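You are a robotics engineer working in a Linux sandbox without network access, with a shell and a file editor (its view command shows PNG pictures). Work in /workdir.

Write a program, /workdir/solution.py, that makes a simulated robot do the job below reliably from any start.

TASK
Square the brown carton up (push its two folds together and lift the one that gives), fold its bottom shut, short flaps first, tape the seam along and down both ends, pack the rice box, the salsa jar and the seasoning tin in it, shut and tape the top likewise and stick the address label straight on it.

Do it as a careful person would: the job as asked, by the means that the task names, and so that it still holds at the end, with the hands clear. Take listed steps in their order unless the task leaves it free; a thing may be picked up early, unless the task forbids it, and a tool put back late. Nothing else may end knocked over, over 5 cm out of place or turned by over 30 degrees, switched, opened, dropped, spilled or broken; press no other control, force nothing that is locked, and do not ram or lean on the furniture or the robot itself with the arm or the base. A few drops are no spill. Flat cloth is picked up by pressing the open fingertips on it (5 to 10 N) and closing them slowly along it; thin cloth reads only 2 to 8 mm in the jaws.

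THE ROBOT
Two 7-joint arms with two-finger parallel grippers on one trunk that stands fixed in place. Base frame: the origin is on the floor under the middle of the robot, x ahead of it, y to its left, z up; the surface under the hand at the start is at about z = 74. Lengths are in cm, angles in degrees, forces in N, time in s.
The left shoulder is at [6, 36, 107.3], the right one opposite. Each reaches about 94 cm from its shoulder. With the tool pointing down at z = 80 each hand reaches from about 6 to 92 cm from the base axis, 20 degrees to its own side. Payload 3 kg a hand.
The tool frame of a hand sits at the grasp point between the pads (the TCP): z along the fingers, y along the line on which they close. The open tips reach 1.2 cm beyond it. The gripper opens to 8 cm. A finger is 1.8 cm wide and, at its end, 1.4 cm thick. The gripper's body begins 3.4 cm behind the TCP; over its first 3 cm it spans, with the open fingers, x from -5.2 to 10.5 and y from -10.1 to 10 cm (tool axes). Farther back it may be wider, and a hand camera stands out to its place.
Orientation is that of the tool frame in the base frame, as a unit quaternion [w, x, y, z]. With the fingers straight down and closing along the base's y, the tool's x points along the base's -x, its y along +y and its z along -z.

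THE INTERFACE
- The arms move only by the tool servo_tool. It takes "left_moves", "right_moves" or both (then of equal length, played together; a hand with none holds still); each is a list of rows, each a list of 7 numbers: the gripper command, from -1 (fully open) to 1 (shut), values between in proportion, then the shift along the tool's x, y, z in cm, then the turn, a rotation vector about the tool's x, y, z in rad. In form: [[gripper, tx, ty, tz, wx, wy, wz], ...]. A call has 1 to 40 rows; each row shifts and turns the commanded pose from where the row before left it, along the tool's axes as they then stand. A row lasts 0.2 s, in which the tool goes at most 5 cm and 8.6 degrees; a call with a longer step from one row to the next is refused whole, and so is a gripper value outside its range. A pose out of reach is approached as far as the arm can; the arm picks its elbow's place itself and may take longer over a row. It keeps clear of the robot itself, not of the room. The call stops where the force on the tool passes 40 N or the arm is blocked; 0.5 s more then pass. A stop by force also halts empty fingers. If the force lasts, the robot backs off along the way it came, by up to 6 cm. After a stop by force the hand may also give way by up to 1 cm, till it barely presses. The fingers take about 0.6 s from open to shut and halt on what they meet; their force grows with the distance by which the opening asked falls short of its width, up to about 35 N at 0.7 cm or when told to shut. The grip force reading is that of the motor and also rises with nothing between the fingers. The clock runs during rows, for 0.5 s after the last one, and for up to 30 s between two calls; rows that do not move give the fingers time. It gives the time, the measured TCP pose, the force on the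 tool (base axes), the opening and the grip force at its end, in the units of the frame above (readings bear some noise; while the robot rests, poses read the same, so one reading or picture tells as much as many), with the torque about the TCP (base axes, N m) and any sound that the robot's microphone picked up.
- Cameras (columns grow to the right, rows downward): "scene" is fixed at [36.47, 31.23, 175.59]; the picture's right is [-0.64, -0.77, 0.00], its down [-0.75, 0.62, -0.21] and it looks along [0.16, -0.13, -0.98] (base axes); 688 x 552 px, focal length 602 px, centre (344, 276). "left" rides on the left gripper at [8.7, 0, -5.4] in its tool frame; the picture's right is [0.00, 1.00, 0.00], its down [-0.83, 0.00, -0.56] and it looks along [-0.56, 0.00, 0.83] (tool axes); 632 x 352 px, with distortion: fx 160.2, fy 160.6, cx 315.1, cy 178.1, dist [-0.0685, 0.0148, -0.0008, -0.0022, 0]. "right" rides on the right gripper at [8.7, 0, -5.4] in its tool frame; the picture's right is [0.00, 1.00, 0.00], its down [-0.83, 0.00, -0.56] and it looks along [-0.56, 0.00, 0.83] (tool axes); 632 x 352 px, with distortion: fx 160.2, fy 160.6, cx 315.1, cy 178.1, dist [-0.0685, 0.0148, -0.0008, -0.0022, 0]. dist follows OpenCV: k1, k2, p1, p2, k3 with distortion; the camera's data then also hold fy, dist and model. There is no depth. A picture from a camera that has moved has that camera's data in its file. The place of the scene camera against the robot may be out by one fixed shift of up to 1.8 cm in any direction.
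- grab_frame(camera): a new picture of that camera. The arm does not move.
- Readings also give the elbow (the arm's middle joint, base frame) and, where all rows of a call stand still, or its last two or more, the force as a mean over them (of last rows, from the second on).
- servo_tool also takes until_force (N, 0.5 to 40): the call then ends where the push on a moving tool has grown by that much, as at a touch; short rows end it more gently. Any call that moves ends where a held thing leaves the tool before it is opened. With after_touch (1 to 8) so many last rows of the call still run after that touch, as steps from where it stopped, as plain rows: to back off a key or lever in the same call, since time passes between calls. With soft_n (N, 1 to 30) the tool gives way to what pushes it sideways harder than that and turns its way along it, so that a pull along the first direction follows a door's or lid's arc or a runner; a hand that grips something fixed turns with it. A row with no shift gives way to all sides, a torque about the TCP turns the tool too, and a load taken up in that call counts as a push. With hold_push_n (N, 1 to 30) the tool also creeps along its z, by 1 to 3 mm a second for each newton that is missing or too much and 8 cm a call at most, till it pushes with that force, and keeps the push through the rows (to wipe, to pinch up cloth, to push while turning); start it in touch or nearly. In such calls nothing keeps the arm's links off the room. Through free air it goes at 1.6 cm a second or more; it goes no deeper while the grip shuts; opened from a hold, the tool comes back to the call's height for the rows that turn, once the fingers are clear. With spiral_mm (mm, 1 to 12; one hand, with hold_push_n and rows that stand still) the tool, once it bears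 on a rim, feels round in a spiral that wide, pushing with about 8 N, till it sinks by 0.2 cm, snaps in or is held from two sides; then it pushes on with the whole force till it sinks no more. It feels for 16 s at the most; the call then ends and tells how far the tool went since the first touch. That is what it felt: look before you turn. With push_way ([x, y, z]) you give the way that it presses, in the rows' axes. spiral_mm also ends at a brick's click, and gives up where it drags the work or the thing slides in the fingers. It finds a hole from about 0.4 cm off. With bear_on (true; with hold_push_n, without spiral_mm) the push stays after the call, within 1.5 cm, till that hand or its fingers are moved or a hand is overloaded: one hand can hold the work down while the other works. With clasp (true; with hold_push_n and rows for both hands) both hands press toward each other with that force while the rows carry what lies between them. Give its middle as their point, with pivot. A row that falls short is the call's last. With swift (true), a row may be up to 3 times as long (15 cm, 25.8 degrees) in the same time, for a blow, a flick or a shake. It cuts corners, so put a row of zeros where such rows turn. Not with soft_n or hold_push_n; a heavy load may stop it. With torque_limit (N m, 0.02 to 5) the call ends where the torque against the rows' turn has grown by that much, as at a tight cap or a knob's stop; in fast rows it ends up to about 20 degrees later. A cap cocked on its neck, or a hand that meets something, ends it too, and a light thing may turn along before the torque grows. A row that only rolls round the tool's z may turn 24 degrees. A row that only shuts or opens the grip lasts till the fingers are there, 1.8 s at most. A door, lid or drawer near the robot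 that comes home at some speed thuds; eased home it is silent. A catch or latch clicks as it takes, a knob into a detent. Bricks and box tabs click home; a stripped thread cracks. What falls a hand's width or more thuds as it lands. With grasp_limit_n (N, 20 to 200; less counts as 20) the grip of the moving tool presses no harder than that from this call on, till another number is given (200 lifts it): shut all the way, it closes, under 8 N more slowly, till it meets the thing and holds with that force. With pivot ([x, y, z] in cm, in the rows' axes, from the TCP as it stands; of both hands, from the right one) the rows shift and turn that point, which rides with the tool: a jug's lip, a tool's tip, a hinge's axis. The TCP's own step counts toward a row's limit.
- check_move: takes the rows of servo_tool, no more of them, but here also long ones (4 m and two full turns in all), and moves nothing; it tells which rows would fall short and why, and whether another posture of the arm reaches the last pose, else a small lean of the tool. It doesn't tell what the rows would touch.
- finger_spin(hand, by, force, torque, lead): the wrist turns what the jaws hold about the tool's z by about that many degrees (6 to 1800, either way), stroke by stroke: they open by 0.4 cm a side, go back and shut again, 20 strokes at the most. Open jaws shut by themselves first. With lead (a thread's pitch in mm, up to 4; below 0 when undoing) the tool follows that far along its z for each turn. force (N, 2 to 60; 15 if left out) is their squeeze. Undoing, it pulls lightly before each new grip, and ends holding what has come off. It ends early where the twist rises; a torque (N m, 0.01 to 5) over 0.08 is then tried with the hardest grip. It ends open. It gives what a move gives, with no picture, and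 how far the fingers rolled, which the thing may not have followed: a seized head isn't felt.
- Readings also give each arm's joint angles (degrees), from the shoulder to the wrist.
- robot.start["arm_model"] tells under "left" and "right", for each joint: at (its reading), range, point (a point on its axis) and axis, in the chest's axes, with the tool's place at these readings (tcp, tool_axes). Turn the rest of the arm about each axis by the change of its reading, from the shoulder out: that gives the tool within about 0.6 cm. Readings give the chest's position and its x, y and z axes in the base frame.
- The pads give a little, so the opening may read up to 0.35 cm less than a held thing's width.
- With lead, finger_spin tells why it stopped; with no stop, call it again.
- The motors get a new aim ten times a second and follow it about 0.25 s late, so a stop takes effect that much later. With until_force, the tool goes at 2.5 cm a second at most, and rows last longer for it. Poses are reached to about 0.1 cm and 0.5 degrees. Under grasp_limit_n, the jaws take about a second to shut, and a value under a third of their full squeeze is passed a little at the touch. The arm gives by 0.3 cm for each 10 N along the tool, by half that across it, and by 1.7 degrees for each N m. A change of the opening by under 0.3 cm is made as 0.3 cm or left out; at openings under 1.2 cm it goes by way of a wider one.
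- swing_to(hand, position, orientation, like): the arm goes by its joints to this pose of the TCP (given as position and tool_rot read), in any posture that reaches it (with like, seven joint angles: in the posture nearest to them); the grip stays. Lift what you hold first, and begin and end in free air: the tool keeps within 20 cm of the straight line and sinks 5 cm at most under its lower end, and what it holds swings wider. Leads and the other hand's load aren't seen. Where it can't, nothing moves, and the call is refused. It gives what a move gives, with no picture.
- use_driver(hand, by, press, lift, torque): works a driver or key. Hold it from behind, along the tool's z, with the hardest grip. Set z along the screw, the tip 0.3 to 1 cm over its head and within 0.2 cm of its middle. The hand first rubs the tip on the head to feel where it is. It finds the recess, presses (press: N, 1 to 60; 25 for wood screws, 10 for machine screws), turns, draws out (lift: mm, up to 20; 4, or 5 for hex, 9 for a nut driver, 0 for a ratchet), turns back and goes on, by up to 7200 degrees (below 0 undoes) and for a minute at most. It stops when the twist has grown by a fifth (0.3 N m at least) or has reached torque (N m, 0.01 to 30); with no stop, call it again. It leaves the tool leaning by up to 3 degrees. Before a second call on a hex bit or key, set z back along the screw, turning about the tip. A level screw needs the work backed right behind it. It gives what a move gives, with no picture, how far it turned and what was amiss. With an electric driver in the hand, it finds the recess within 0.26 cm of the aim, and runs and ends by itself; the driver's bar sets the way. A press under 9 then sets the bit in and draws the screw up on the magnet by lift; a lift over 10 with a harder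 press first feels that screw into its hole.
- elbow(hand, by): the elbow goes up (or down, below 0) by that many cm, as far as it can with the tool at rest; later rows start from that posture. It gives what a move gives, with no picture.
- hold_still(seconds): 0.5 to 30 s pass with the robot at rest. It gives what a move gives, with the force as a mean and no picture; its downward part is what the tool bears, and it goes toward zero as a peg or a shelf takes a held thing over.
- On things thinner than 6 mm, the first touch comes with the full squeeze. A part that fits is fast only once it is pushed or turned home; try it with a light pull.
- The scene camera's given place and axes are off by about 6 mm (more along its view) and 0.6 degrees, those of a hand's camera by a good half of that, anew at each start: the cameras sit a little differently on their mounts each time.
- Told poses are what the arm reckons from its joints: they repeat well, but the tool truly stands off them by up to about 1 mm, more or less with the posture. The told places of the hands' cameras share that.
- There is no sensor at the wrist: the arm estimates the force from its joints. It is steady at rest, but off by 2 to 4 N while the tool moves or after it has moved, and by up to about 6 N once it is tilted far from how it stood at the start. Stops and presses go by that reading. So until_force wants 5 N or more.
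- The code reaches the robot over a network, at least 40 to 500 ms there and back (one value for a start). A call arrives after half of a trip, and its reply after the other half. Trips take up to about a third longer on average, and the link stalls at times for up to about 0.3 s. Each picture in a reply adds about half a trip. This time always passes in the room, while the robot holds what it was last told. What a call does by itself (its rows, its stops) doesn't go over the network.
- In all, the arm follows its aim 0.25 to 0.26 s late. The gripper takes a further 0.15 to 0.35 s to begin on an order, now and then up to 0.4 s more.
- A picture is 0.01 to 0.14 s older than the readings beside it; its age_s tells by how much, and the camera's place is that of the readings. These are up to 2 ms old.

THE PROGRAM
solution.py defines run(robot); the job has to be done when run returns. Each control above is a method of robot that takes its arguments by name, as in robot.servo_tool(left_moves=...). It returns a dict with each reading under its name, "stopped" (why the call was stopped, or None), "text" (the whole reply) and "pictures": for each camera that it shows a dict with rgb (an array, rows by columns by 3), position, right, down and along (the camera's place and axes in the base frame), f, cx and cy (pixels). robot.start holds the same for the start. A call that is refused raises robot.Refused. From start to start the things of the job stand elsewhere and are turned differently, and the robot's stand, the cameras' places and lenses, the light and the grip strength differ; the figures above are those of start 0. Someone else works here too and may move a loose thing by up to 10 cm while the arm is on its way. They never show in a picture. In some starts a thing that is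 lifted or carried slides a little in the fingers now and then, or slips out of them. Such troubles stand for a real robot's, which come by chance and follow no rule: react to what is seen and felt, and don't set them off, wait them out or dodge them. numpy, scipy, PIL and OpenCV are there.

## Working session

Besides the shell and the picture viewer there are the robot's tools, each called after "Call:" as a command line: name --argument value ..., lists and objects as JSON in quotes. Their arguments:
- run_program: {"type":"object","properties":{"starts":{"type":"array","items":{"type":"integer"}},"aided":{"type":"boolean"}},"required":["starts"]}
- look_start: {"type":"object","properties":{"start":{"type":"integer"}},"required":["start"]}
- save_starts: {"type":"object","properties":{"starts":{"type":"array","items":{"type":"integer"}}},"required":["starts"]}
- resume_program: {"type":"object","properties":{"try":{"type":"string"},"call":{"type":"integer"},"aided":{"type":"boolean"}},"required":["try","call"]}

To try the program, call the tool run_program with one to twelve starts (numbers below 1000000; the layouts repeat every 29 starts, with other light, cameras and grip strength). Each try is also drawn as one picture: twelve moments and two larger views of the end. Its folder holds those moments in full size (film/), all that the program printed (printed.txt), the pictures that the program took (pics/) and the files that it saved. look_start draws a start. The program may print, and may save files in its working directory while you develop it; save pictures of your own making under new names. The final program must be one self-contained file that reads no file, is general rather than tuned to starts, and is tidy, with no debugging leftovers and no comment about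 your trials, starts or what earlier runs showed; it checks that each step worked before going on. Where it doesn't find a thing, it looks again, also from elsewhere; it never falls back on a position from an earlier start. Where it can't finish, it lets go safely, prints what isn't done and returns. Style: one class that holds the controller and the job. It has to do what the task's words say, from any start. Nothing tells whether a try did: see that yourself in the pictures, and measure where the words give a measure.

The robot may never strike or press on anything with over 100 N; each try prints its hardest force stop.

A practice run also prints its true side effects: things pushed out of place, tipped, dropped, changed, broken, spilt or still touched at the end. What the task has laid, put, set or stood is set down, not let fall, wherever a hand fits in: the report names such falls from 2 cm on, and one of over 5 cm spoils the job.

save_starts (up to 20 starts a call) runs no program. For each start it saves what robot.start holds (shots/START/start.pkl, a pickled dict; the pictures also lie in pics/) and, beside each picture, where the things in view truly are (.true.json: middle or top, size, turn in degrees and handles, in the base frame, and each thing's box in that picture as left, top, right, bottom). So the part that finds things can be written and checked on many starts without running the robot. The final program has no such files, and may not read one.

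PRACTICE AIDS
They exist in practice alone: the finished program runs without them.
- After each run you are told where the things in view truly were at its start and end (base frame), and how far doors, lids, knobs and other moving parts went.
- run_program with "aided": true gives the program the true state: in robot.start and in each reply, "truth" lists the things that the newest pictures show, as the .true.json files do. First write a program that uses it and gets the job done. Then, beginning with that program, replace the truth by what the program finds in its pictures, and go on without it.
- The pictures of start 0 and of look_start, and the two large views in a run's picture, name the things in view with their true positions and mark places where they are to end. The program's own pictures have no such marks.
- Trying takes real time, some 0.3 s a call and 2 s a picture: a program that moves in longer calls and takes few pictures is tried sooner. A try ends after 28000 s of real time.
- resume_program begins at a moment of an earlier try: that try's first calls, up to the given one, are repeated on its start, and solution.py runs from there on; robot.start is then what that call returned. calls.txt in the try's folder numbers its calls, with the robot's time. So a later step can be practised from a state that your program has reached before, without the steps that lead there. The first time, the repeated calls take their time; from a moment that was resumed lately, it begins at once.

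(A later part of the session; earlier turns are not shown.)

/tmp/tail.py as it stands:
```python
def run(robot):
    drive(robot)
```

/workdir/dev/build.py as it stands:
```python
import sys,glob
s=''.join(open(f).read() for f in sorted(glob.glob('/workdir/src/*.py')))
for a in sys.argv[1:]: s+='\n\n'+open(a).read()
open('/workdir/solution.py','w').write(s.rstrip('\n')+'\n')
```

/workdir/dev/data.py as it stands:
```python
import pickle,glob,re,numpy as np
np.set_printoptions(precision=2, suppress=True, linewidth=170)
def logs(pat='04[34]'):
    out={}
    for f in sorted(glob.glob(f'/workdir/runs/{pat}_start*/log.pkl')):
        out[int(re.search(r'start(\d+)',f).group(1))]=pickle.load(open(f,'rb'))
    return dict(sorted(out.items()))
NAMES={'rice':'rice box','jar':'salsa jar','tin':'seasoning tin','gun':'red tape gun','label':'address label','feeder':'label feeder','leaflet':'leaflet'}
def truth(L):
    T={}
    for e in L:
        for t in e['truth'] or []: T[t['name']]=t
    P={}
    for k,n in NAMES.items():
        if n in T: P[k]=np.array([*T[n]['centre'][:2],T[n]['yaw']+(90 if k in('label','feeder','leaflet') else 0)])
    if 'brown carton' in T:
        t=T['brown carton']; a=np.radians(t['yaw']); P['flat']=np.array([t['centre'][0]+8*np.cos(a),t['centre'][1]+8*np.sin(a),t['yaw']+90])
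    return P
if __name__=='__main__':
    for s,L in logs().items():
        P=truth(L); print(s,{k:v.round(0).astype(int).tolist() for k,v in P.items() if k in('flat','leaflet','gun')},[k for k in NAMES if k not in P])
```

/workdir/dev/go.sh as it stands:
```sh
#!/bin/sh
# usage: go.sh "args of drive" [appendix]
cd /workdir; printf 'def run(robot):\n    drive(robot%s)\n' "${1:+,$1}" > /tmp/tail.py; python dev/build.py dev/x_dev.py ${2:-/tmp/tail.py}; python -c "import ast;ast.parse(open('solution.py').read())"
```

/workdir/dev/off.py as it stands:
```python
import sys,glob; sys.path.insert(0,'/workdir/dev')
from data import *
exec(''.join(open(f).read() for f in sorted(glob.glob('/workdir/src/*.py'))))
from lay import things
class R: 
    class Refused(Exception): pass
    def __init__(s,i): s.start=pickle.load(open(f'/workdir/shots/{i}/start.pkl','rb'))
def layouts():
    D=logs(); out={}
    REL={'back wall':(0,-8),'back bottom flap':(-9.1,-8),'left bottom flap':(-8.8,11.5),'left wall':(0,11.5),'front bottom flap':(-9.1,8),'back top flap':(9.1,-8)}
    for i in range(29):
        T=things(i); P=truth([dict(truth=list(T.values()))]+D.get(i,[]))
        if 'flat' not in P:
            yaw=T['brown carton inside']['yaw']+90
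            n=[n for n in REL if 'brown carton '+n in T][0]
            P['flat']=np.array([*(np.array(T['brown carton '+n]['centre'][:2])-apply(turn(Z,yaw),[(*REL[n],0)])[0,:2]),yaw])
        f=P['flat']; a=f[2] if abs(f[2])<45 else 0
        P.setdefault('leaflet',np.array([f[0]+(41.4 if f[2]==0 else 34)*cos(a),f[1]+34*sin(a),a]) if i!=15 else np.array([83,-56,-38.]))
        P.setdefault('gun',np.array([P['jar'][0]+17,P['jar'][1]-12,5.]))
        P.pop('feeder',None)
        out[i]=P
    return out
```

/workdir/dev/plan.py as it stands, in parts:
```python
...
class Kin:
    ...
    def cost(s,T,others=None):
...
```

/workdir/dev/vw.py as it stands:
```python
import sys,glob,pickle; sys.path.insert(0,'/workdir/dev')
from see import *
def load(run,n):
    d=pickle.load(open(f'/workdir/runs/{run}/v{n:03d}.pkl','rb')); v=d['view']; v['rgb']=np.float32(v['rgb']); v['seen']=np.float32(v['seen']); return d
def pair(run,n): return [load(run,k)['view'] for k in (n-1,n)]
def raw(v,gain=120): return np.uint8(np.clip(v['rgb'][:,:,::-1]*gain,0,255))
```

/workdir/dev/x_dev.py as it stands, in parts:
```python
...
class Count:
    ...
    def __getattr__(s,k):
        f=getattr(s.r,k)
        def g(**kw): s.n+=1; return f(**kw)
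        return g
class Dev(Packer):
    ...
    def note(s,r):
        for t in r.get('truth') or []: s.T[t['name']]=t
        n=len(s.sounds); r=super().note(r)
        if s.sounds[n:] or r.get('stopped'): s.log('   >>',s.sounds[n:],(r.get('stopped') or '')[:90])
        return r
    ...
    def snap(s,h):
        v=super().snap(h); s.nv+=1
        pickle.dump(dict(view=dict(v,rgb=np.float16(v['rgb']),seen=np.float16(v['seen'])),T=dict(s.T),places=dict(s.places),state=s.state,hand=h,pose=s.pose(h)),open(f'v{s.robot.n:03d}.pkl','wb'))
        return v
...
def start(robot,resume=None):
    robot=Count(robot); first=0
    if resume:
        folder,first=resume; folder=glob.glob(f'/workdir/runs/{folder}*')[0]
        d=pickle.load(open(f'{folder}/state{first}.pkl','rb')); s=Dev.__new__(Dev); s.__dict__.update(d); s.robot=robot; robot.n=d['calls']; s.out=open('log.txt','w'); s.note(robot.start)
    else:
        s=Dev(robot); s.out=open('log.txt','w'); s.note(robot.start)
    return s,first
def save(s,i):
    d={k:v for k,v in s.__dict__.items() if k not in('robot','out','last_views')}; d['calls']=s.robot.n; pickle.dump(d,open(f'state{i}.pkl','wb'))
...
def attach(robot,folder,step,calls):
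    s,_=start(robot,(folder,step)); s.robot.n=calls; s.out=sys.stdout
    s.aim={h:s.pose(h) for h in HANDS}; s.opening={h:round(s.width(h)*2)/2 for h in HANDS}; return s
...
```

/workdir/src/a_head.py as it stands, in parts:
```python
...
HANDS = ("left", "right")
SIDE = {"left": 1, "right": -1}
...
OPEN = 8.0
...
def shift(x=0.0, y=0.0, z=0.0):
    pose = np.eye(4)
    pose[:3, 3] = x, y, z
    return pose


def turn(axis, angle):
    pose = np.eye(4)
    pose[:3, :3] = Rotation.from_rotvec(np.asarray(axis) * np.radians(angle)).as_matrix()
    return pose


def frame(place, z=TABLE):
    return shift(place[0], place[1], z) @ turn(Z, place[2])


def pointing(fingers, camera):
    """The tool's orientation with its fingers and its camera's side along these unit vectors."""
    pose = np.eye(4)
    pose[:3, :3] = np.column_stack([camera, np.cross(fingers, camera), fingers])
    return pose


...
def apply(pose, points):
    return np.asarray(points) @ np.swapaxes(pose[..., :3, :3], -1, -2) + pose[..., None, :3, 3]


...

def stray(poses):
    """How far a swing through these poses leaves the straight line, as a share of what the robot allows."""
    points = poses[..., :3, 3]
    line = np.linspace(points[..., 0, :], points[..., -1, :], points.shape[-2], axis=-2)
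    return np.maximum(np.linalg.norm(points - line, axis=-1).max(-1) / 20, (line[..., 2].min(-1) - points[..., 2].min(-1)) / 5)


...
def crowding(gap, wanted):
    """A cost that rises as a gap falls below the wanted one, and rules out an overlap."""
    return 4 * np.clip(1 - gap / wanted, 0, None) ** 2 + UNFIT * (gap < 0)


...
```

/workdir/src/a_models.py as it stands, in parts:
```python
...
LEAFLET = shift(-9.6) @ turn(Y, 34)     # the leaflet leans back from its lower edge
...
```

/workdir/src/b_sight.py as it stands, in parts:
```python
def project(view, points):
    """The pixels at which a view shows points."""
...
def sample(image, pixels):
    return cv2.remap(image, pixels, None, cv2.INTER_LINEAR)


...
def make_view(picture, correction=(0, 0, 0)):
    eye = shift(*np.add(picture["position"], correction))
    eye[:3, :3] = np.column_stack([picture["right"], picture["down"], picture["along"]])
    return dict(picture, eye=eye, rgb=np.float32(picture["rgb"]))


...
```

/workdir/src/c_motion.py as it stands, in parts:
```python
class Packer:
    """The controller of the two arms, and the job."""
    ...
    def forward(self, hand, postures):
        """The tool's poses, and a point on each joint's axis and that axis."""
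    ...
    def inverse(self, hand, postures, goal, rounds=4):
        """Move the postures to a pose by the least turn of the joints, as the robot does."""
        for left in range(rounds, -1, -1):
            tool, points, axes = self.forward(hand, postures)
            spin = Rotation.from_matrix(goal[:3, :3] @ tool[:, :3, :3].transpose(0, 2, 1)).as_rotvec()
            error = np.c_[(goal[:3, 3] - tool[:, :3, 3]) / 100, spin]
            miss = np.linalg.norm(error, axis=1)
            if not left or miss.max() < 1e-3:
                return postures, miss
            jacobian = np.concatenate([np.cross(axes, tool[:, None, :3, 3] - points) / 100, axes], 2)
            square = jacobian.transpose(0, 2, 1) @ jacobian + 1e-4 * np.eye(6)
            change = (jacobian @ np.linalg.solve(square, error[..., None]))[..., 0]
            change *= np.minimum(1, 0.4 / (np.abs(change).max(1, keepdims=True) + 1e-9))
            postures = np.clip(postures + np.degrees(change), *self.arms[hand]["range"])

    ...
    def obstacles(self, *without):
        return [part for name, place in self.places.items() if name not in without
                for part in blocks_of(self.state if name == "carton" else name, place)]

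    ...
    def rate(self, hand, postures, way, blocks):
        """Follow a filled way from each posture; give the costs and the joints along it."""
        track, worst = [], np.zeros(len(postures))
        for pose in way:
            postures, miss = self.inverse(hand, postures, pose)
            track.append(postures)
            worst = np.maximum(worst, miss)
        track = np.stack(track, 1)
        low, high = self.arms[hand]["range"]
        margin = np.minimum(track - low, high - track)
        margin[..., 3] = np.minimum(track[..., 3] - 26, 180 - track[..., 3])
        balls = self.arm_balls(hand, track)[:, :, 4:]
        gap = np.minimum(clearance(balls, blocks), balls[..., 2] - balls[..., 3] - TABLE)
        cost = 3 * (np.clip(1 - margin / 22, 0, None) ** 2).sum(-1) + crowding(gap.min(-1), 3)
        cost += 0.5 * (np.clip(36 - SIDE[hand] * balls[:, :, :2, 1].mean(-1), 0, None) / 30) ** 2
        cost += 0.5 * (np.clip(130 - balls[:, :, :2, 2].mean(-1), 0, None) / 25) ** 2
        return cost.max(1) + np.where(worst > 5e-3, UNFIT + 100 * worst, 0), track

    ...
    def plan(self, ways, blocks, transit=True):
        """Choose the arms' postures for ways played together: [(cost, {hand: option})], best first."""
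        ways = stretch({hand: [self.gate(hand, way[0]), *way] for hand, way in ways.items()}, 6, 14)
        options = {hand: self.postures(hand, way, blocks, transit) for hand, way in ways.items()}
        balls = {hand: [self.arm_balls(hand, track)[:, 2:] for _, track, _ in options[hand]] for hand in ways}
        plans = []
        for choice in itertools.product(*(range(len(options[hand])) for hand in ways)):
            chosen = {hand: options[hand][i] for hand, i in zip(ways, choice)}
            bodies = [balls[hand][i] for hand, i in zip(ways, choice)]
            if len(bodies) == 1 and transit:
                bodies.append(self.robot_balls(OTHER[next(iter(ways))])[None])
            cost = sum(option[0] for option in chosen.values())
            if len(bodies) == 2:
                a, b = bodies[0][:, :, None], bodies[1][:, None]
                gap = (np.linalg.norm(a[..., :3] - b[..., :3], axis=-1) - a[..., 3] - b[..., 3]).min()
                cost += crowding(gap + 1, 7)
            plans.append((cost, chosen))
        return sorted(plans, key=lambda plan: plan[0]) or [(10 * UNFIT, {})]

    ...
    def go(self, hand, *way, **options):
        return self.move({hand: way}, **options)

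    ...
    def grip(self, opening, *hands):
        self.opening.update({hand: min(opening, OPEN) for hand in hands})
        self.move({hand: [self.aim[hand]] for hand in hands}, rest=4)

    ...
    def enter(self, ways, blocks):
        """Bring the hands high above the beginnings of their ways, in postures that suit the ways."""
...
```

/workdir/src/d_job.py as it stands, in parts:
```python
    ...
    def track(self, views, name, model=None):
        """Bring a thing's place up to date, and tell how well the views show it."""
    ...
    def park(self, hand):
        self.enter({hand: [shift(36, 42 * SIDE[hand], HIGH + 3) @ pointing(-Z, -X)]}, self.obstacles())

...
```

View /tmp/m.png

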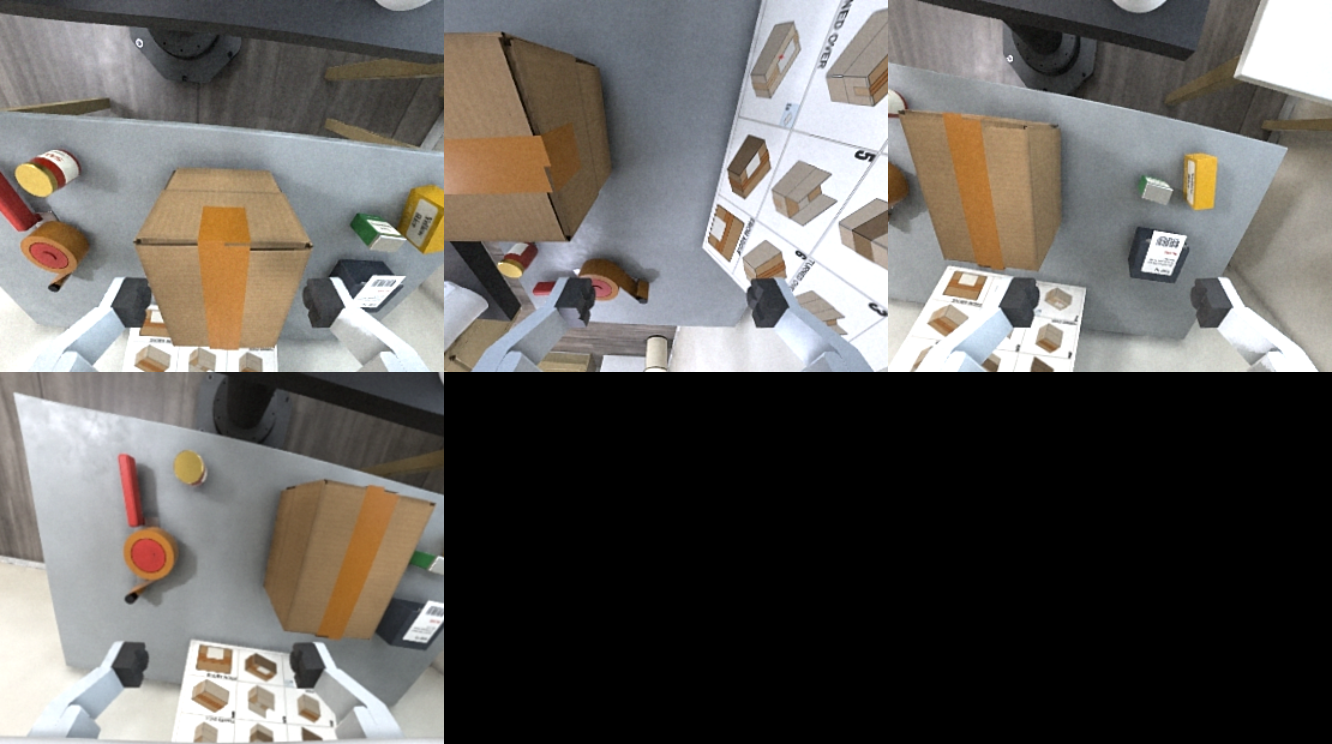

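```bash
cd /workdir; cat > /tmp/z.py <<'E'
from vw import *
a=raw(load('053_start0',119)['view'],150)[60:200,130:300]
b=raw(load('053_start0',115)['view'],150)[130:300,230:400]
cv2.imwrite('/tmp/m.png',np.hstack([cv2.resize(a,(680,560),interpolation=cv2.INTER_CUBIC),cv2.resize(b,(560,560),interpolation=cv2.INTER_CUBIC)]))
E
dev/py /tmp/z.py; cat runs/053_start0/printed.txt | head -30; ls runs/053_start0/film
```

```text
FAILED 11 fold its top RuntimeError('the right hand fell short')
00_0s.png
01_34s.png
02_62s.png
03_86s.png
04_110s.png
05_138s.png
06_165s.png
07_206s.png
08_262s.png
09_329s.png
10_409s.png
11_495s.png
```

View /tmp/m.png

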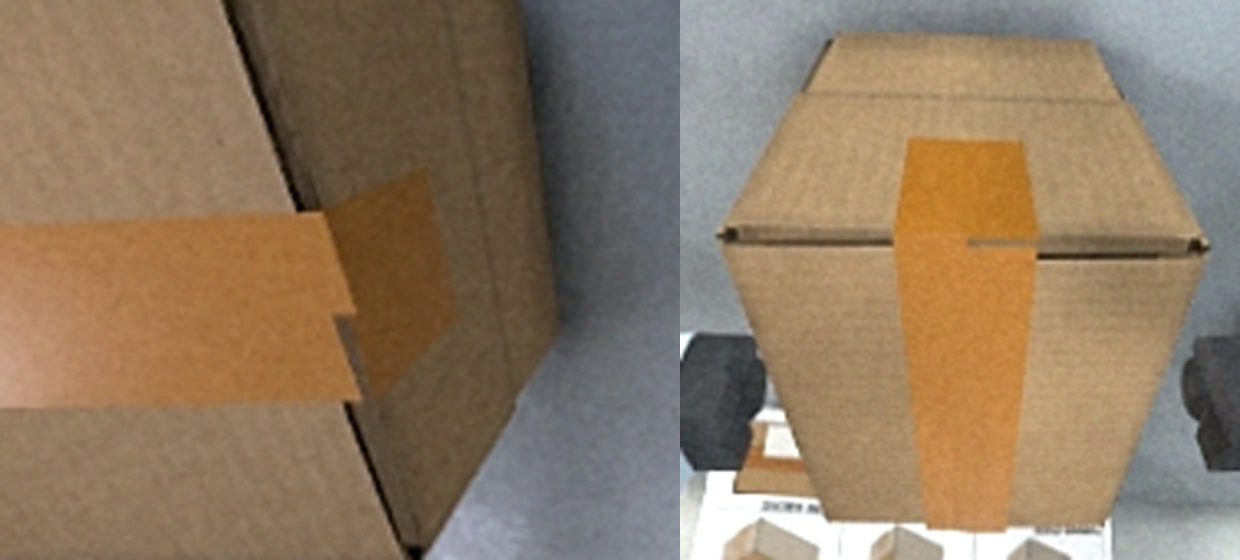

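```bash
cd /workdir; for r in runs/04[5-9]* runs/05*; do [ -f $r/log.txt ] && { grep -H "passed\|40 N\|force on the tool" $r/log.txt | grep -v "as much as" | cut -c1-170; grep -H "^ l d" $r/log.txt | cut -c1-330; }; done; cat dev/t_plan.py; cat dev/see.py
```

```text
runs/046_start11/log.txt:[29 t82]    >> [] stopped in row 21 (right hand): the force on the tool passed its limit at 66 N (the readin
runs/046_start11/log.txt:RuntimeError: stopped in row 21 (right hand): the force on the tool passed its limit at 66 N (the readings are from after the stop); the commande
runs/048_start22/log.txt:[28 t83]    >> [] stopped in row 6 (right hand): the force on the tool passed its limit at 40 N (the reading
runs/048_start22/log.txt:RuntimeError: stopped in row 6 (right hand): the force on the tool passed its limit at 40 N (the readings are from after the stop); the commanded
runs/049_start22/log.txt:[44 t121]    >> [] stopped in row 12 (left hand): the force on the tool passed its limit at 40 N (the reading
runs/049_start22/log.txt:RuntimeError: stopped in row 12 (left hand): the force on the tool passed its limit at 40 N (the readings are from after the stop); the commanded
runs/051_start0/log.txt:[28 t89]    >> [] stopped in row 7 (right hand): the force on the tool passed its limit at 40 N (the reading
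runs/051_start0/log.txt:RuntimeError: stopped in row 7 (right hand): the force on the tool passed its limit at 40 N (the readings are from after the stop); the commanded 
runs/051_start0/log.txt: l d[0 0 0.] r[-0 -0 -0.] F[-1.1 0.3 -0.9] q[-64 28 44 143 62 81 -67.] | r d[0 0 0.] r[ 0 0 -0.] F[ 0.2 -0.8 1 ] q[-34 66 72 129 96 28 -88.] gap 16.8 34 37
runs/051_start3/log.txt: l d[0 0 0.] r[0 0 0.] F[ 2 18.4 7 ] q[-43 60 39 86 50 86 -40.] | r d[0 0 0.] r[-0 0 -0.] F[ -3.7 -26.2 7.5] q[ 6 52 27 88 99 54 -55.] gap 18.1 37 34
runs/053_start0/log.txt: l d[0 0 0.] r[ 0 -0 0.] F[-0.7 -1 4.9] q[-15 3 34 157 25 17 -83.] | r d[0 0 0.] r[ 0 -0 0.] F[1 0.2 0.1] q[ -5 26 62 132 -31 31 -22.] gap 1.4 10 12
runs/053_start22/log.txt:[44 t125]    >> [] stopped in row 20 (left hand): the force on the tool passed its limit at 41 N (the reading
runs/053_start22/log.txt:[45 t126]    >> [] stopped in row 5 (left hand): the force on the tool passed its limit at 42 N (the readings
runs/053_start22/log.txt:RuntimeError: stopped in row 5 (left hand): the force on the tool passed its limit at 42 N (the readings are from after the stop); the commanded 
runs/053_start22/log.txt: l d[0 0 0.] r[ 0 -0 -0.] F[1.1 1 7.3] q[ -74 -7 90 141 48 42 -112.] | r d[0 0 0.] r[ 0 -0 -0.] F[ 0.9 -1.8 7.1] q[ 4 24 40 120 8 25 -57.] gap 4.8 28 28
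runs/053_start3/log.txt: l d[0 0 0.] r[-0 0 0.] F[-0.2 -1.3 -0.8] q[-46 32 78 102 -34 55 -66.] | r d[0 0 0.] r[-0 -0 -0.] F[-0.1 1 -0.9] q[ 10 6 45 108 -1 59 -17.] gap 1.7 9 12
import sys,time; sys.path.insert(0,'/workdir/dev')
from off import *
from multiprocessing import Pool
LAY=layouts()
class Done(Exception): pass
class P(Packer):
    def __init__(s,i):
        super().__init__(R(i)); s.log=[]; s.places={('carton' if k=='flat' else k):v.copy() for k,v in LAY[i].items()}
        pts=[apply(frame(p),q) for n,p in s.places.items() for _,q in MODELS['flat' if n=='carton' else n]]
        s.table=ConvexHull(np.concatenate(pts)[:,:2]).equations
    def carry(s,script,end): s.places['carton']=np.array(end)
    def inspect(s,*a): pass
    def perform(s,*a): pass
    def park(s,*a): raise Done
    def choose(s,o):
        t=time.time()
        try: c=super().choose(o)
        except RuntimeError: s.log.append(f'NONE {time.time()-t:.0f}s'); raise
        s.log.append((' '.join(str(x.round(0).astype(int)) if isinstance(x,np.ndarray) and x.ndim==1 else '' if isinstance(x,np.ndarray) else str(x) for x in c) if isinstance(c,tuple) else str(c.round(0).astype(int)))+f' {time.time()-t:.0f}s'); return c
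def job(i):
    s=P(i)
    for st,f in(('flat',s.square),('tall',s.upturn),('bottom taped',s.turn_over),('on its side',s.turn_over)):
        s.state=st
        try: f()
        except RuntimeError:
            if st=='flat' and abs(s.places['carton'][2])>45: s.places['carton'][2]=0
    s.state='spread'
    for n in GOODS:
        try: s.pack(n)
        except (Done,RuntimeError): del s.places[n]
    return i,LAY[i]['flat'].round(0).astype(int),' | '.join(s.log)
if __name__=='__main__':
    for r in Pool(2).imap(job,[int(a) for a in sys.argv[1:]] or range(29)): print(*r,flush=True)
import sys; sys.path.insert(0,'/workdir/dev')
from data import *
for f in ('a_head','a_models','b_sight'): exec(open(f'/workdir/src/{f}.py').read())
def views(L,tag,cal=True):
    out=[]
    for e in L:
        if e['tag']==tag and e['cam']!='scene':
            h=e['cam']; T=e['pose'][h]
            f=[x for x in L if x['cam']==h][0]
            if 'err' not in f: f['err']=mount_error(f['pic'],f['pose'][h])
            out.append(prepare_view(make_view(e['pic'],T[:3,:3]@f['err']*cal),np.r_[e['balls']['left'],e['balls']['right']]))
    return out
def overlay(view,name,place,half=10,S=16,ev=None,z=None):
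    model=MODELS[name]; z=z or TABLE+max(p[:,2].max() for _,p in model)
    c=np.concatenate(outlines(view,model,place,z)); c=(c.min(0)+c.max(0))/2
    xs,ys=np.meshgrid(c[0]+np.arange(-half,half,1/S),c[1]+np.arange(-half,half,1/S))
    px=project(view,np.dstack([xs,ys,np.full_like(xs,z)])); rgb=sample(view['rgb'],px); seen=sample(view['seen'],px)
    im=np.uint8(np.clip(rgb[:,:,::-1]*120*(.6+.4*seen[...,None]),0,255))
    if ev: im=np.uint8(127+127*evidence(rgb,ev)*seen)[...,None].repeat(3,2)
    im=np.ascontiguousarray(im)
    for o in outlines(view,model,place,z): cv2.polylines(im,[cv2.convexHull(np.int32((o-c+half)*S*16))],True,(255,255,0),1,shift=4)
    return im[::-1]
def grid(ims,cols,f='/tmp/m.png'):
    H=max(i.shape[0] for i in ims); W=max(i.shape[1] for i in ims)
    ims=[np.pad(i,((0,H-i.shape[0]),(0,W-i.shape[1]),(0,0))) for i in ims]
    while len(ims)%cols: ims.append(ims[0]*0)
    cv2.imwrite(f,np.vstack([np.hstack(ims[i:i+cols]) for i in range(0,len(ims),cols)]))
```

```bash
cd /workdir; cat dev/off.py; cat > /tmp/sv.py <<'E'
from off import *
s=Packer(R(22))
print(s.arms['left']['range'],s.arms['right']['range'])
def sv(h,q):
    t,p,a=s.forward(h,np.array([q],float))
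    J=np.concatenate([np.cross(a,t[:,None,:3,3]-p)/100,a],2)[0]
    F=np.linalg.pinv(J)  # wrench = F @ tau
    return np.linalg.svd(J)[1][-1].round(3), np.linalg.svd(F[:3])[1].round(1)
for h,q in (('left',[-74,-7,90,141,48,42,-112]),('right',[4,24,40,120,8,25,-57]),('right',[-34,66,72,129,96,28,-88]),('left',[-64,28,44,143,62,81,-67]),('left',[-43,60,39,86,50,86,-40]),('right',[6,52,27,88,99,54,-55]),('left',[-15,3,34,157,25,17,-83]),('left',[-29,-35,1,157,1,58,-28]),('right',[36,12,5,108,-1,60,41]),('left',[-19,-84,56,163,56,53,0]),('right',[-10,44,65,87,69,39,66])):
    print(h,q,*sv(h,q))
E
dev/py /tmp/sv.py; dev/lg 053_start22 3
```

```text
import sys,glob; sys.path.insert(0,'/workdir/dev')
from data import *
exec(''.join(open(f).read() for f in sorted(glob.glob('/workdir/src/*.py'))))
from lay import things
class R: 
    class Refused(Exception): pass
    def __init__(s,i): s.start=pickle.load(open(f'/workdir/shots/{i}/start.pkl','rb'))
def layouts():
    D=logs(); out={}
    REL={'back wall':(0,-8),'back bottom flap':(-9.1,-8),'left bottom flap':(-8.8,11.5),'left wall':(0,11.5),'front bottom flap':(-9.1,8),'back top flap':(9.1,-8)}
    for i in range(29):
        T=things(i); P=truth([dict(truth=list(T.values()))]+D.get(i,[]))
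        if 'flat' not in P:
            yaw=T['brown carton inside']['yaw']+90
            n=[n for n in REL if 'brown carton '+n in T][0]
            P['flat']=np.array([*(np.array(T['brown carton '+n]['centre'][:2])-apply(turn(Z,yaw),[(*REL[n],0)])[0,:2]),yaw])
        f=P['flat']; a=f[2] if abs(f[2])<45 else 0
        P.setdefault('leaflet',np.array([f[0]+(41.4 if f[2]==0 else 34)*cos(a),f[1]+34*sin(a),a]) if i!=15 else np.array([83,-56,-38.]))
        P.setdefault('gun',np.array([P['jar'][0]+17,P['jar'][1]-12,5.]))
        P.pop('feeder',None)
        out[i]=P
    return out
[[-164.  -99. -164.    6. -164.  -33. -209.]
 [ 164.   99.  164.  174.  164.  179.  119.]] [[-164.  -99. -164.    6. -164.  -33. -209.]
 [ 164.   99.  164.  174.  164.  179.  119.]]
left [-74, -7, 90, 141, 48, 42, -112] 0.026 [38.8  3.9  2.4]
right [4, 24, 40, 120, 8, 25, -57] 0.148 [6.5 3.3 2.3]
right [-34, 66, 72, 129, 96, 28, -88] 0.162 [5.4 4.7 2.7]
left [-64, 28, 44, 143, 62, 81, -67] 0.175 [5.6 3.4 2.9]
left [-43, 60, 39, 86, 50, 86, -40] 0.146 [6.6 2.2 1.9]
right [6, 52, 27, 88, 99, 54, -55] 0.153 [6.4 2.5 2. ]
left [-15, 3, 34, 157, 25, 17, -83] 0.107 [8.6 4.3 3. ]
left [-29, -35, 1, 157, 1, 58, -28] 0.203 [4.9 3.6 3.1]
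right [36, 12, 5, 108, -1, 60, 41] 0.18 [5.3 2.6 2.1]
left [-19, -84, 56, 163, 56, 53, 0] 0.159 [6.3 4.5 3.2]
right [-10, 44, 65, 87, 69, 39, 66] 0.126 [7.8 2.9 1.9]
[37 t101] STEP 3 fold its bottom
[39 t110] mv l [68.3 12.9 101.6] F[-1.5 0.2 -0.4] w8.0 r [32. 14.6 99.9] F[-0.7 0.3 -0.1] w8.0
[40 t112] mv l [63.5 12.9 93.2] F[-4.6 -1. 7.8] w8.0 r [37.5 14.6 93.2] F[5.7 -0.1 8.6] w8.0
[41 t114] mv l [64.7 12.9 89.7] F[-4.6 -1.5 2.6] w8.0 r [36.3 14.6 89.5] F[4.3 0.1 2.4] w8.0
[42 t117] mv l [67. 13. 104.2] F[-0.2 -0.9 -0.6] w8.0 r [33.5 14.6 102.9] F[-1.1 0.8 0.8] w8.0
[43 t120] mv l [50.5 24.7 97.5] F[-1.2 1. -0.4] w8.0 r [50.5 2.8 97.3] F[1.7 -0.1 1.7] w8.0
[44 t125] >> [] stopped in row 20 (left hand): the force on the tool passed its limit at 41 N (the reading
[45 t126] >> [] stopped in row 5 (left hand): the force on the tool passed its limit at 42 N (the readings
[45 t126] mv l [51.1 18.6 93.9] F[1.1 1. 7.3] w8.0 r [51. 9.1 94.1] F[0.9 -1.8 7.1] w8.0
 raise RuntimeError(stopped)
RuntimeError: stopped in row 5 (left hand): the force on the tool passed its limit at 42 N (the readings are from after the stop); the commanded pose is now the measured one
 l d[0 0 0.] r[0 -0 -0.] F[1.1 1 7.3] q[-74 -7 90 141 48 42 -112.] | r d[0 0 0.] r[0 -0 -0.] F[0.9 -1.8 7.1] q[4 24 40 120 8 25 -57.] gap 4.8 28 28
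[45 t126] END real 123
```

View /workdir/runs/051_start22/film.png

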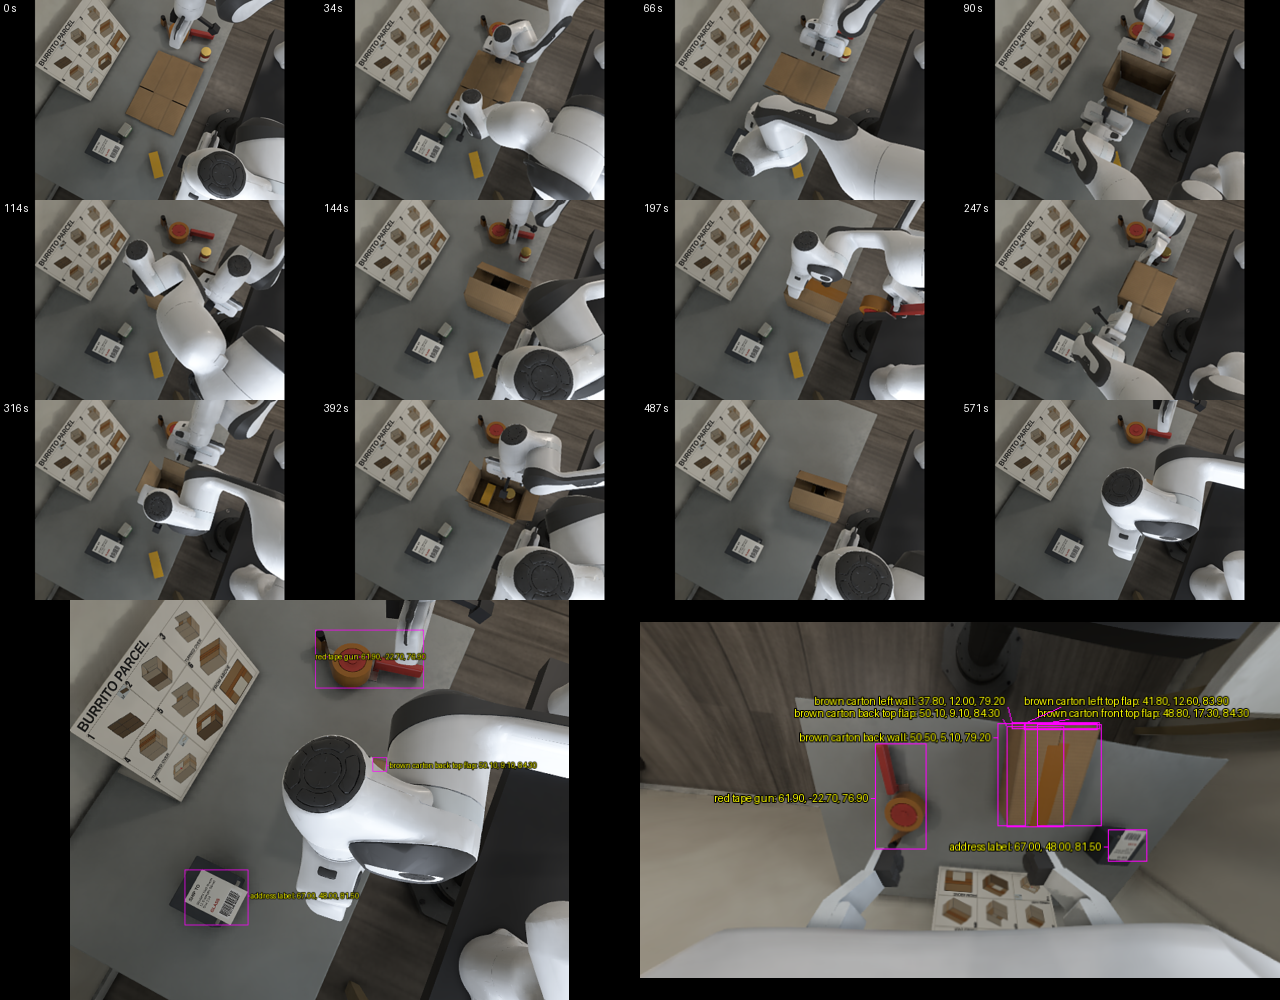

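```bash
cd /workdir; python - <<'E'
import json,glob
for f in sorted(glob.glob('shots/22/pics/*.true.json')):
    d=json.load(open(f)); d=d if isinstance(d,list) else d.get('things',d)
    for t in d:
        if any(k in t['name'] for k in('label','feeder','leaflet')): print(f[-24:],t)
E
tail -5 runs/051_start22/calls.txt | cut -c1-200; dev/lg 051_start22 12 | tail -8
```

```text
/pics/000_left.true.json {'name': 'address label', 'centre': [67.0, 48.0, 81.5], 'size': [7.6, 11.4, 0.0], 'yaw': -90.0, 'tilt': 0, 'foot_top_z': [81.4, 81.6], 'box': [325, 215, 351, 238]}
pics/000_right.true.json {'name': 'address label', 'centre': [67.0, 48.0, 81.5], 'size': [7.6, 11.4, 0.0], 'yaw': -90.0, 'tilt': 0, 'foot_top_z': [81.4, 81.6], 'box': [471, 149, 522, 186]}
pics/000_scene.true.json {'name': 'address label', 'centre': [67.0, 48.0, 81.5], 'size': [7.6, 11.4, 0.0], 'yaw': -90.0, 'tilt': 0, 'foot_top_z': [81.4, 81.6], 'box': [158, 372, 245, 448]}
263 566.4 s servo_tool
264 568.2 s servo_tool
265 570.6 s servo_tool
266 570.7 s grab_frame
267 570.8 s grab_frame
[260 t549] mv l [54.8 23.6 99.6] F[-2. -1.3 -1.5] w7.97 r [20. 9.3 106.1] F[0.4 -2. -1.7] w2.21
[264 t559] mv r [57.9 -25.2 78.8] F[-0.8 0.7 -4.6] w2.21
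[265 t561] >> [] stopped in row 10 (right hand): the force on the tool changed by as much as was asked; the
[265 t561] mv r [57.8 -25.3 76.3] F[-1.6 -0.3 0.1] w2.21
[267 t564] mv r [57.9 -25.3 76.4] F[-0.5 0.1 1.7] w4.61
[273 t571] see top taped [49.2 12.9 6.1] 0.85 moved [0.1 0.1 -0.8] [48.4, 21.3, 79.2] yaw 6.0 tilt 90 baB90 baT90 baW92 frB90 frT90 leB90 leT90 leW88 riB90 riT90 riW88
[273 t571] merits top taped=0.85 top folded=0.81
[273 t571] END real 555
```

```bash
cd /workdir; ls pics | head -30; ls runs/051_start22/film; python - <<'E'
import cv2,glob,json,numpy as np
fs=sorted(glob.glob('runs/051_start22/film/*'))
im=cv2.imread(fs[0]); print(im.shape)
E
grep -il "leaflet" dev/*.py | head
```

```text
m.png
m2.png
00_0s.png
01_34s.png
02_66s.png
03_90s.png
04_114s.png
05_144s.png
06_197s.png
07_247s.png
08_316s.png
09_392s.png
10_487s.png
11_571s.png
(400, 640, 3)
dev/data.py
dev/lay2.py
dev/off.py
dev/x_dev.py
```

```bash
cd /workdir; cat > /tmp/z.py <<'E'
from vw import *
from PIL import Image
ims=[]
for i in (22,3,9,10):
    d=pickle.load(open(f'shots/{i}/start.pkl','rb'))['pictures']['scene']
    print(d['rgb'].shape)
d=load('053_start0',119); v=d['view']; p=d['places']['leaflet']
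P=frame(p)@LEAFLET
def rect(v,gain):
    ys,zs=np.meshgrid(np.arange(22,-22,-1/22),np.arange(31,-1,-1/22))
    pts=apply(P,np.dstack([0*ys,ys,zs])); return np.uint8(np.clip(sample(v['rgb'],project(v,pts))[:,:,::-1]*gain,0,255))
s=pickle.load(open('shots/0/start.pkl','rb'))['pictures']['scene']; s=dict(s,fy=s['f'],dist=[0]*5)
cv2.imwrite('/tmp/m.png',np.hstack([rect(make_view(s),1.4)[:,:],]))
E
dev/py /tmp/z.py
```

```text
(552, 688, 3)
(552, 688, 3)
(552, 688, 3)
(552, 688, 3)
```

View /tmp/m.png

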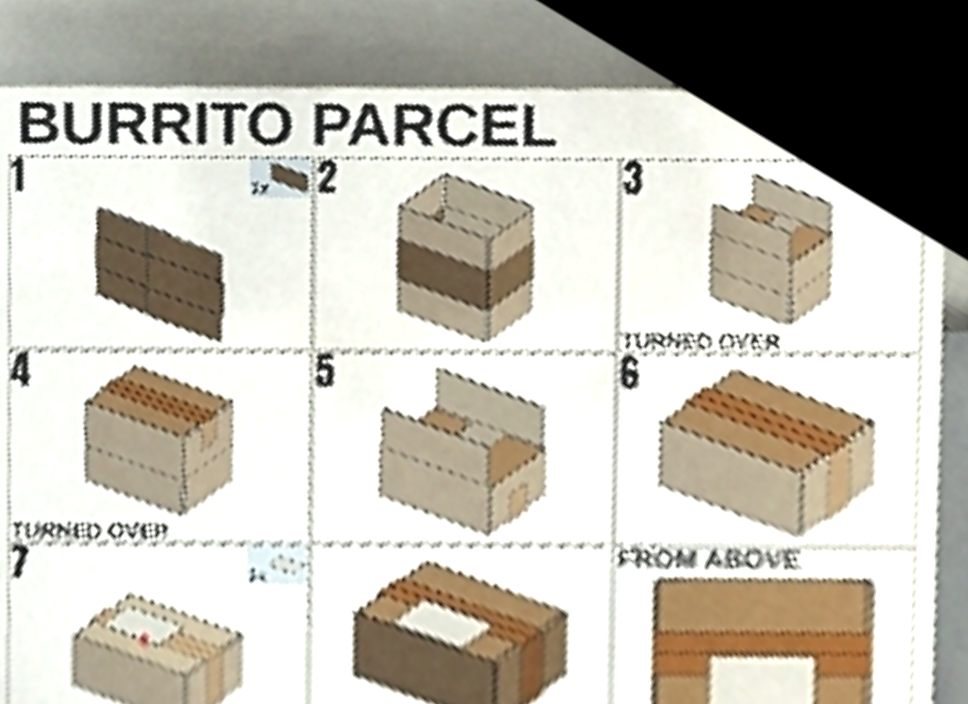

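```bash
cd /workdir; python - <<'E'
import re
f='src/c_motion.py'; s=open(f).read()
s=s.replace('''            jacobian = np.concatenate([np.cross(axes, tool[:, None, :3, 3] - points) / 100, axes], 2)
            square = jacobian.transpose(0, 2, 1) @ jacobian + 1e-4 * np.eye(6)
            change = (jacobian @ np.linalg.solve(square, error[..., None]))[..., 0]
''','''            slopes = jacobian(tool, points, axes)
            square = slopes.transpose(0, 2, 1) @ slopes + 1e-4 * np.eye(6)
            change = (slopes @ np.linalg.solve(square, error[..., None]))[..., 0]
''')
s=s.replace('''        cost += 0.5 * (np.clip(36 - SIDE''','''        ease = np.linalg.svd(jacobian(*self.forward(hand, track.reshape(-1, 7))), compute_uv=False)[:, -1]
        cost += crowding(ease.reshape(cost.shape) - 0.04, 0.06)     # near a singularity the force reading is wrong
        cost += 0.5 * (np.clip(36 - SIDE''')
s=s.replace("cost += crowding(gap + 1, 7)","cost += crowding(gap - 2.5, 5)")
open(f,'w').write(s)
f='src/a_head.py'; s=open(f).read()
s=s.replace('''def stray(poses):''','''def jacobian(tool, points, axes):
    """The tool's shift in metres and its turn, for a turn of each joint."""
    return np.concatenate([np.cross(axes, tool[:, None, :3, 3] - points) / 100, axes], 2)


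def stray(poses):''')
open(f,'w').write(s)
E
cat > /tmp/t.py <<'E'
from off import *
L=layouts()
for i in range(29):
    s=Packer(R(i)); p=L[i]['label']; o=[]
    s.places={'label':p}
    for h in ('left',):
      for cam in (1,-1):
        for th in (35,45,55):
            T=frame(p)@shift(-4.9,0,8.15)@turn(Y,th)@pointing(X,cam*Y)
            o.append(s.plan({h:[T@shift(z=-5),T]},s.obstacles('label'),False)[0][0])
    print(i,p.round(0),L[i]['flat'].round(0),np.minimum(o,99).round(1))
E
dev/py /tmp/t.py
```

```text
0 [57. 53.  0.] [46. 16.  0.] [2.4 0.3 0.1 0.3 0.2 0.3]
1 [62. 52. -4.] [50. 20. 80.] [1.3 0.2 0.1 0.  0.  0.3]
2 [75. 52. -6.] [68. 11. 10.] [0.7 0.2 0.  0.  0.  0. ]
3 [82. 53.  0.] [72. 16.  0.] [0.3 0.2 0.  0.1 0.  0. ]
4 [67. 43. 26.] [57. 12. 80.] [0.  0.  0.  0.  0.  0.5]
5 [67. 48.  0.] [56. 11.  0.] [2.2 0.2 0.  0.9 0.4 0.3]
6 [76. 46. 16.] [61. 16. 79.] [0.7 0.1 0.  0.6 0.3 0.2]
7 [77. 48.  0.] [66. 11.  0.] [1.  0.1 0.  0.5 0.2 0. ]
8 [57. 45. 18.] [42. 12.  0.] [2.7 0.3 0.  2.6 1.1 0.6]
9 [ 64.  38. -12.] [46. 12. -6.] [2.5 0.2 0.1 0.7 0.2 0.3]
10 [57. 58. 29.] [43. 20. -7.] [2.5 0.2 0.  2.5 0.7 0.3]
11 [62. 48.  0.] [52. 11.  0.] [2.8 0.2 0.1 1.1 0.4 0.3]
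12 [76. 45.  9.] [64. 24. 96.] [1.2 0.1 0.  1.2 0.2 0.1]
13 [ 71.  49. -22.] [61. 16. 13.] [0.4 0.1 0.  0.  0.  0. ]
14 [51. 50. 18.] [45. 10. -6.] [38.2  1.1  0.4 39.   1.6  0.7]
15 [ 90. -14.  -8.] [ 62. -29. -26.] [40.6 29.3 54.7 53.2 31.5 58. ]
16 [49. 60.  3.] [50. 13. 19.] [1.6 0.7 0.2 0.2 0.1 0.1]
17 [56. 51.  7.] [49. 20. 10.] [2.7 0.5 0.1 2.  0.3 0.3]
18 [76. 45.  6.] [64. 18. 77.] [1.3 0.1 0.  1.3 0.2 0.1]
19 [71. 49. 20.] [61.  8. 26.] [0.8 0.1 0.  0.8 0.4 0.2]
20 [67. 48.  0.] [ 60.  14. -20.] [2.2 0.2 0.  0.9 0.4 0.3]
21 [ 62.  60. -21.] [51. 26. 19.] [0.2 0.  0.  0.  0.  0. ]
22 [67. 48.  0.] [56. 11.  0.] [2.2 0.2 0.  0.9 0.4 0.3]
23 [82. 39. 12.] [60. 12. -3.] [0.1 0.1 0.  0.2 0.3 0.1]
24 [47. 51. 38.] [43. 15. -6.] [2.5 1.8 1.  1.2 1.6 1. ]
25 [67. 48.  0.] [56. 11.  0.] [2.2 0.2 0.  0.9 0.4 0.3]
26 [60. 47. -8.] [61. 17. -6.] [2.  0.3 0.1 0.1 0.  0.3]
27 [ 78.  51. -35.] [ 71.  19. -27.] [0.2 0.1 0.  0.  0.  0. ]
28 [62. 53.  0.] [52. 16.  0.] [2.  0.2 0.1 0.3 0.3 0.3]
```

```bash
cd /workdir; python - <<'E'
f='dev/x_dev.py'; s=open(f).read()
s=s.replace("def g(**kw): s.n+=1; return f(**kw)","def g(**kw):\n            r=f(**kw); s.n+=1; return r")
open(f,'w').write(s)
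E
cat > /tmp/e1.py <<'E'
def shot(s,cam,name):
    from PIL import Image
    r=s.note(s.robot.grab_frame(camera=cam)); Image.fromarray(r['pictures'][cam]['rgb']).save(name+'.png')
    t=[t for t in r.get('truth') or [] if 'label' in t['name']]
    print(name,[(x['centre'],x['size'],x['yaw'],x['tilt'],x['foot_top_z']) for x in t])
def run(robot):
    s=attach(robot,'051_start22',13,267); s.opening={h:OPEN for h in HANDS}
    L=frame(s.places['label']); print(s.places)
    th=38
    T=L@shift(-4.9,0,8.15)@turn(Y,th)@pointing(X,Y)
    W=L@shift(-1,-11,10.5)@turn(Z,90)@turn(Y,50)@pointing(X,Z)
    s.park('right')
    s.opening['left']=3
    s.enter({'left':[T@shift(z=-6),T]},s.obstacles('label'))
    s.go('left',T@shift(z=-6),rest=1); s.track([s.snap('left')],'label'); shot(s,'left','a0')
    s.go('left',T,step=1,rest=1); shot(s,'left','a1')
    s.grip(0,'left'); shot(s,'left','a2')
    for i,(dx,dz) in enumerate(((0.3,2),(1.5,4.5),(3,7),(5,10),(5,16))):
        s.go('left',L@shift(dx,0,dz)@np.linalg.inv(L)@T,step=0.6,rest=1); shot(s,'left',f'b{i}')
    shot(s,'scene','c')
E
dev/go.sh "" /tmp/e1.py
```

```text
(no output)
```

Call:
resume_program --try "051_start22" --call 267 --aided true

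```text
start 22: the program ran to its end; ended at 597 s after 22 calls; force stops 0; side effects: parcel label is still touched; picture: runs/054_start22/film.png
truly, at the start (base frame, cm): rice box middle [45.4, 45.2, 77.6], turned 130.0 degrees; brown carton inside top [52.0, 19.0, 82.3], turned -90.0 degrees; salsa jar middle [46.0, -14.8, 77.5], turned -90.0 degrees; seasoning tin middle [64.6, 37.7, 77.7], turned -99.0 degrees; address label middle [67.0, 48.0, 81.5], turned -90.0 degrees; brown carton back wall middle [56.5, 3.0, 75.1], turned to 178.0 degrees (shut 90.0, open 0.0); brown carton back bottom flap middle [47.4, 3.0, 75.1], turned to 0.0 degrees (shut 90.0, open 0.0); brown carton back top flap middle [65.6, 3.0, 75.1], turned to 0.0 degrees (shut 90.0, open 0.0); brown carton left bottom flap middle [47.7, 22.5, 74.8], turned to 0.0 degrees (shut 90.0, open 0.0); red tape gun middle [60.4, -23.1, 76.9], turned 10.0 degrees; brown carton front bottom flap middle [47.4, 19.0, 74.2], turned to 0.0 degrees (shut 90.0, open 0.0); brown carton left wall middle [56.5, 22.5, 74.8], turned to 2.0 degrees (shut 90.0, open 0.0); brown carton front top flap middle [65.6, 19.0, 74.2], turned to 0.0 degrees (shut 90.0, open 0.0); brown carton left top flap middle [65.2, 22.5, 74.8], turned to 0.0 degrees (shut 90.0, open 0.0)
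truly, at the end (base frame, cm): brown carton middle [48.4, 21.3, 79.2], turned 6.0 degrees; address label middle [70.7, 48.1, 94.2], turned -89.0 degrees; label feeder middle [69.7, 48.0, 77.7], turned -90.0 degrees; brown carton front top flap middle [48.7, 17.3, 84.3], turned to 90.2 degrees (shut 90.0, open 0.0); brown carton right top flap middle [57.0, 13.8, 83.9], turned to 89.9 degrees (shut 90.0, open 0.0); brown carton right wall middle [61.0, 14.3, 79.2], turned to 88.0 degrees (shut 90.0, open 0.0); brown carton back top flap middle [50.1, 9.1, 84.3], turned to 90.2 degrees (shut 90.0, open 0.0)
truly, parts that move: brown carton back wall turns from 90 (shut) to 0 (open) degrees: 178 at the start, 92 to 178 on the way, 92 at the end; brown carton back bottom flap turns from 90 (shut) to 0 (open) degrees: 0 at the start, 0 to 90.3 on the way, 90 at the end; brown carton back top flap turns from 90 (shut) to 0 (open) degrees: 0 at the start, -40.9 to 90.3 on the way, 90.2 at the end; brown carton left bottom flap turns from 90 (shut) to 0 (open) degrees: 0 at the start, 0 to 90.3 on the way, 89.7 at the end; brown carton front bottom flap turns from 90 (shut) to 0 (open) degrees: 0 at the start, 0 to 90.3 on the way, 90 at the end; brown carton left wall turns from 90 (shut) to 0 (open) degrees: 2 at the start, 2 to 88 on the way, 88 at the end; brown carton front top flap turns from 90 (shut) to 0 (open) degrees: 0 at the start, -41.7 to 90.3 on the way, 90.2 at the end; brown carton left top flap turns from 90 (shut) to 0 (open) degrees: 0 at the start, 0 to 89.9 on the way, 89.9 at the end
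{'carton': array([49.2, 12.9,  6.1]), 'leaflet': array([98.1, 11.1, -0.1]), 'label': array([66.9, 47.8,  0.3]), 'gun': array([ 61.8, -22.7,  11.9])}
[270 t577]      swing left [ 55. -51. -72. 143. -91.  23. -42.] off 2.0
[272 t581]      mv l [57.2 47.7 85.9] F[0.5 0.7 1.1] w3.04
[273 t581]   see label [67.1 47.8  0. ] 0.57 moved [ 0.3  0.  -0.3] err [0.14, -0.17] 0.0
a0 [([67.0, 48.0, 81.5], [7.6, 11.4, 0.0], -90.0, 0, [81.4, 81.6]), ([69.6, 48.0, 77.7], [12.0, 11.8, 7.5], -90.0, 0, [74.0, 81.5])]
[275 t583]      mv l [62.  47.8 82.2] F[-0.2  0.7  1.3] w3.04
a1 [([67.0, 48.0, 81.5], [7.6, 11.4, 0.0], -90.0, 0, [81.4, 81.6]), ([69.6, 48.0, 77.7], [12.0, 11.8, 7.5], -90.0, 0, [74.0, 81.5])]
[277 t586]      mv l [61.8 47.7 82.8] F[-4.7  2.2 15.4] w0.51
a2 [([67.1, 48.0, 82.1], [7.6, 11.4, 0.0], -90.0, 0, [81.5, 82.6]), ([69.7, 48.0, 77.7], [12.0, 11.8, 7.5], -90.0, 0, [74.0, 81.5])]
[279 t587]      mv l [62.2 47.8 84.2] F[-0.5  0.2  0.8] w0.03
b0 [([67.4, 48.1, 82.9], [7.6, 11.4, 0.0], -89.0, 6, [81.5, 84.3]), ([69.7, 48.0, 77.7], [12.0, 11.8, 7.5], -90.0, 0, [74.0, 81.5])]
[281 t589]      mv l [63.5 47.8 86.6] F[-1.   0.1  0.8] w0.03
b1 [([68.3, 48.2, 84.1], [7.6, 11.4, 0.0], -90.0, 27, [81.5, 86.7]), ([69.7, 48.0, 77.7], [12.0, 11.8, 7.5], -90.0, 0, [74.0, 81.5])]
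[283 t591]      mv l [65.  47.8 89.2] F[-1.3 -0.3  1.4] w0.03
b2 [([69.0, 48.1, 85.4], [7.6, 11.4, 0.0], -90.0, 45, [81.5, 89.3]), ([69.7, 48.0, 77.7], [12.0, 11.8, 7.5], -90.0, 0, [74.0, 81.5])]
[285 t594]      mv l [67.  47.8 92.2] F[-0.2  1.2  0.5] w0.03
b3 [([70.7, 48.1, 88.1], [7.6, 11.4, 0.0], -89.0, 49, [84.0, 92.3]), ([69.7, 48.0, 77.7], [12.0, 11.8, 7.5], -90.0, 0, [74.0, 81.5])]
[287 t597]      mv l [66.9 47.8 98.2] F[-1.   0.  -0.7] w0.03
b4 [([70.7, 48.1, 94.2], [7.6, 11.4, 0.0], -90.0, 49, [90.1, 98.3]), ([69.7, 48.0, 77.7], [12.0, 11.8, 7.5], -90.0, 0, [74.0, 81.5])]
c [([70.7, 48.1, 94.2], [7.6, 11.4, 0.0], -89.0, 49, [90.1, 98.3]), ([69.7, 48.0, 77.7], [12.0, 11.8, 7.5], -90.0, 0, [74.0, 81.5])]
```

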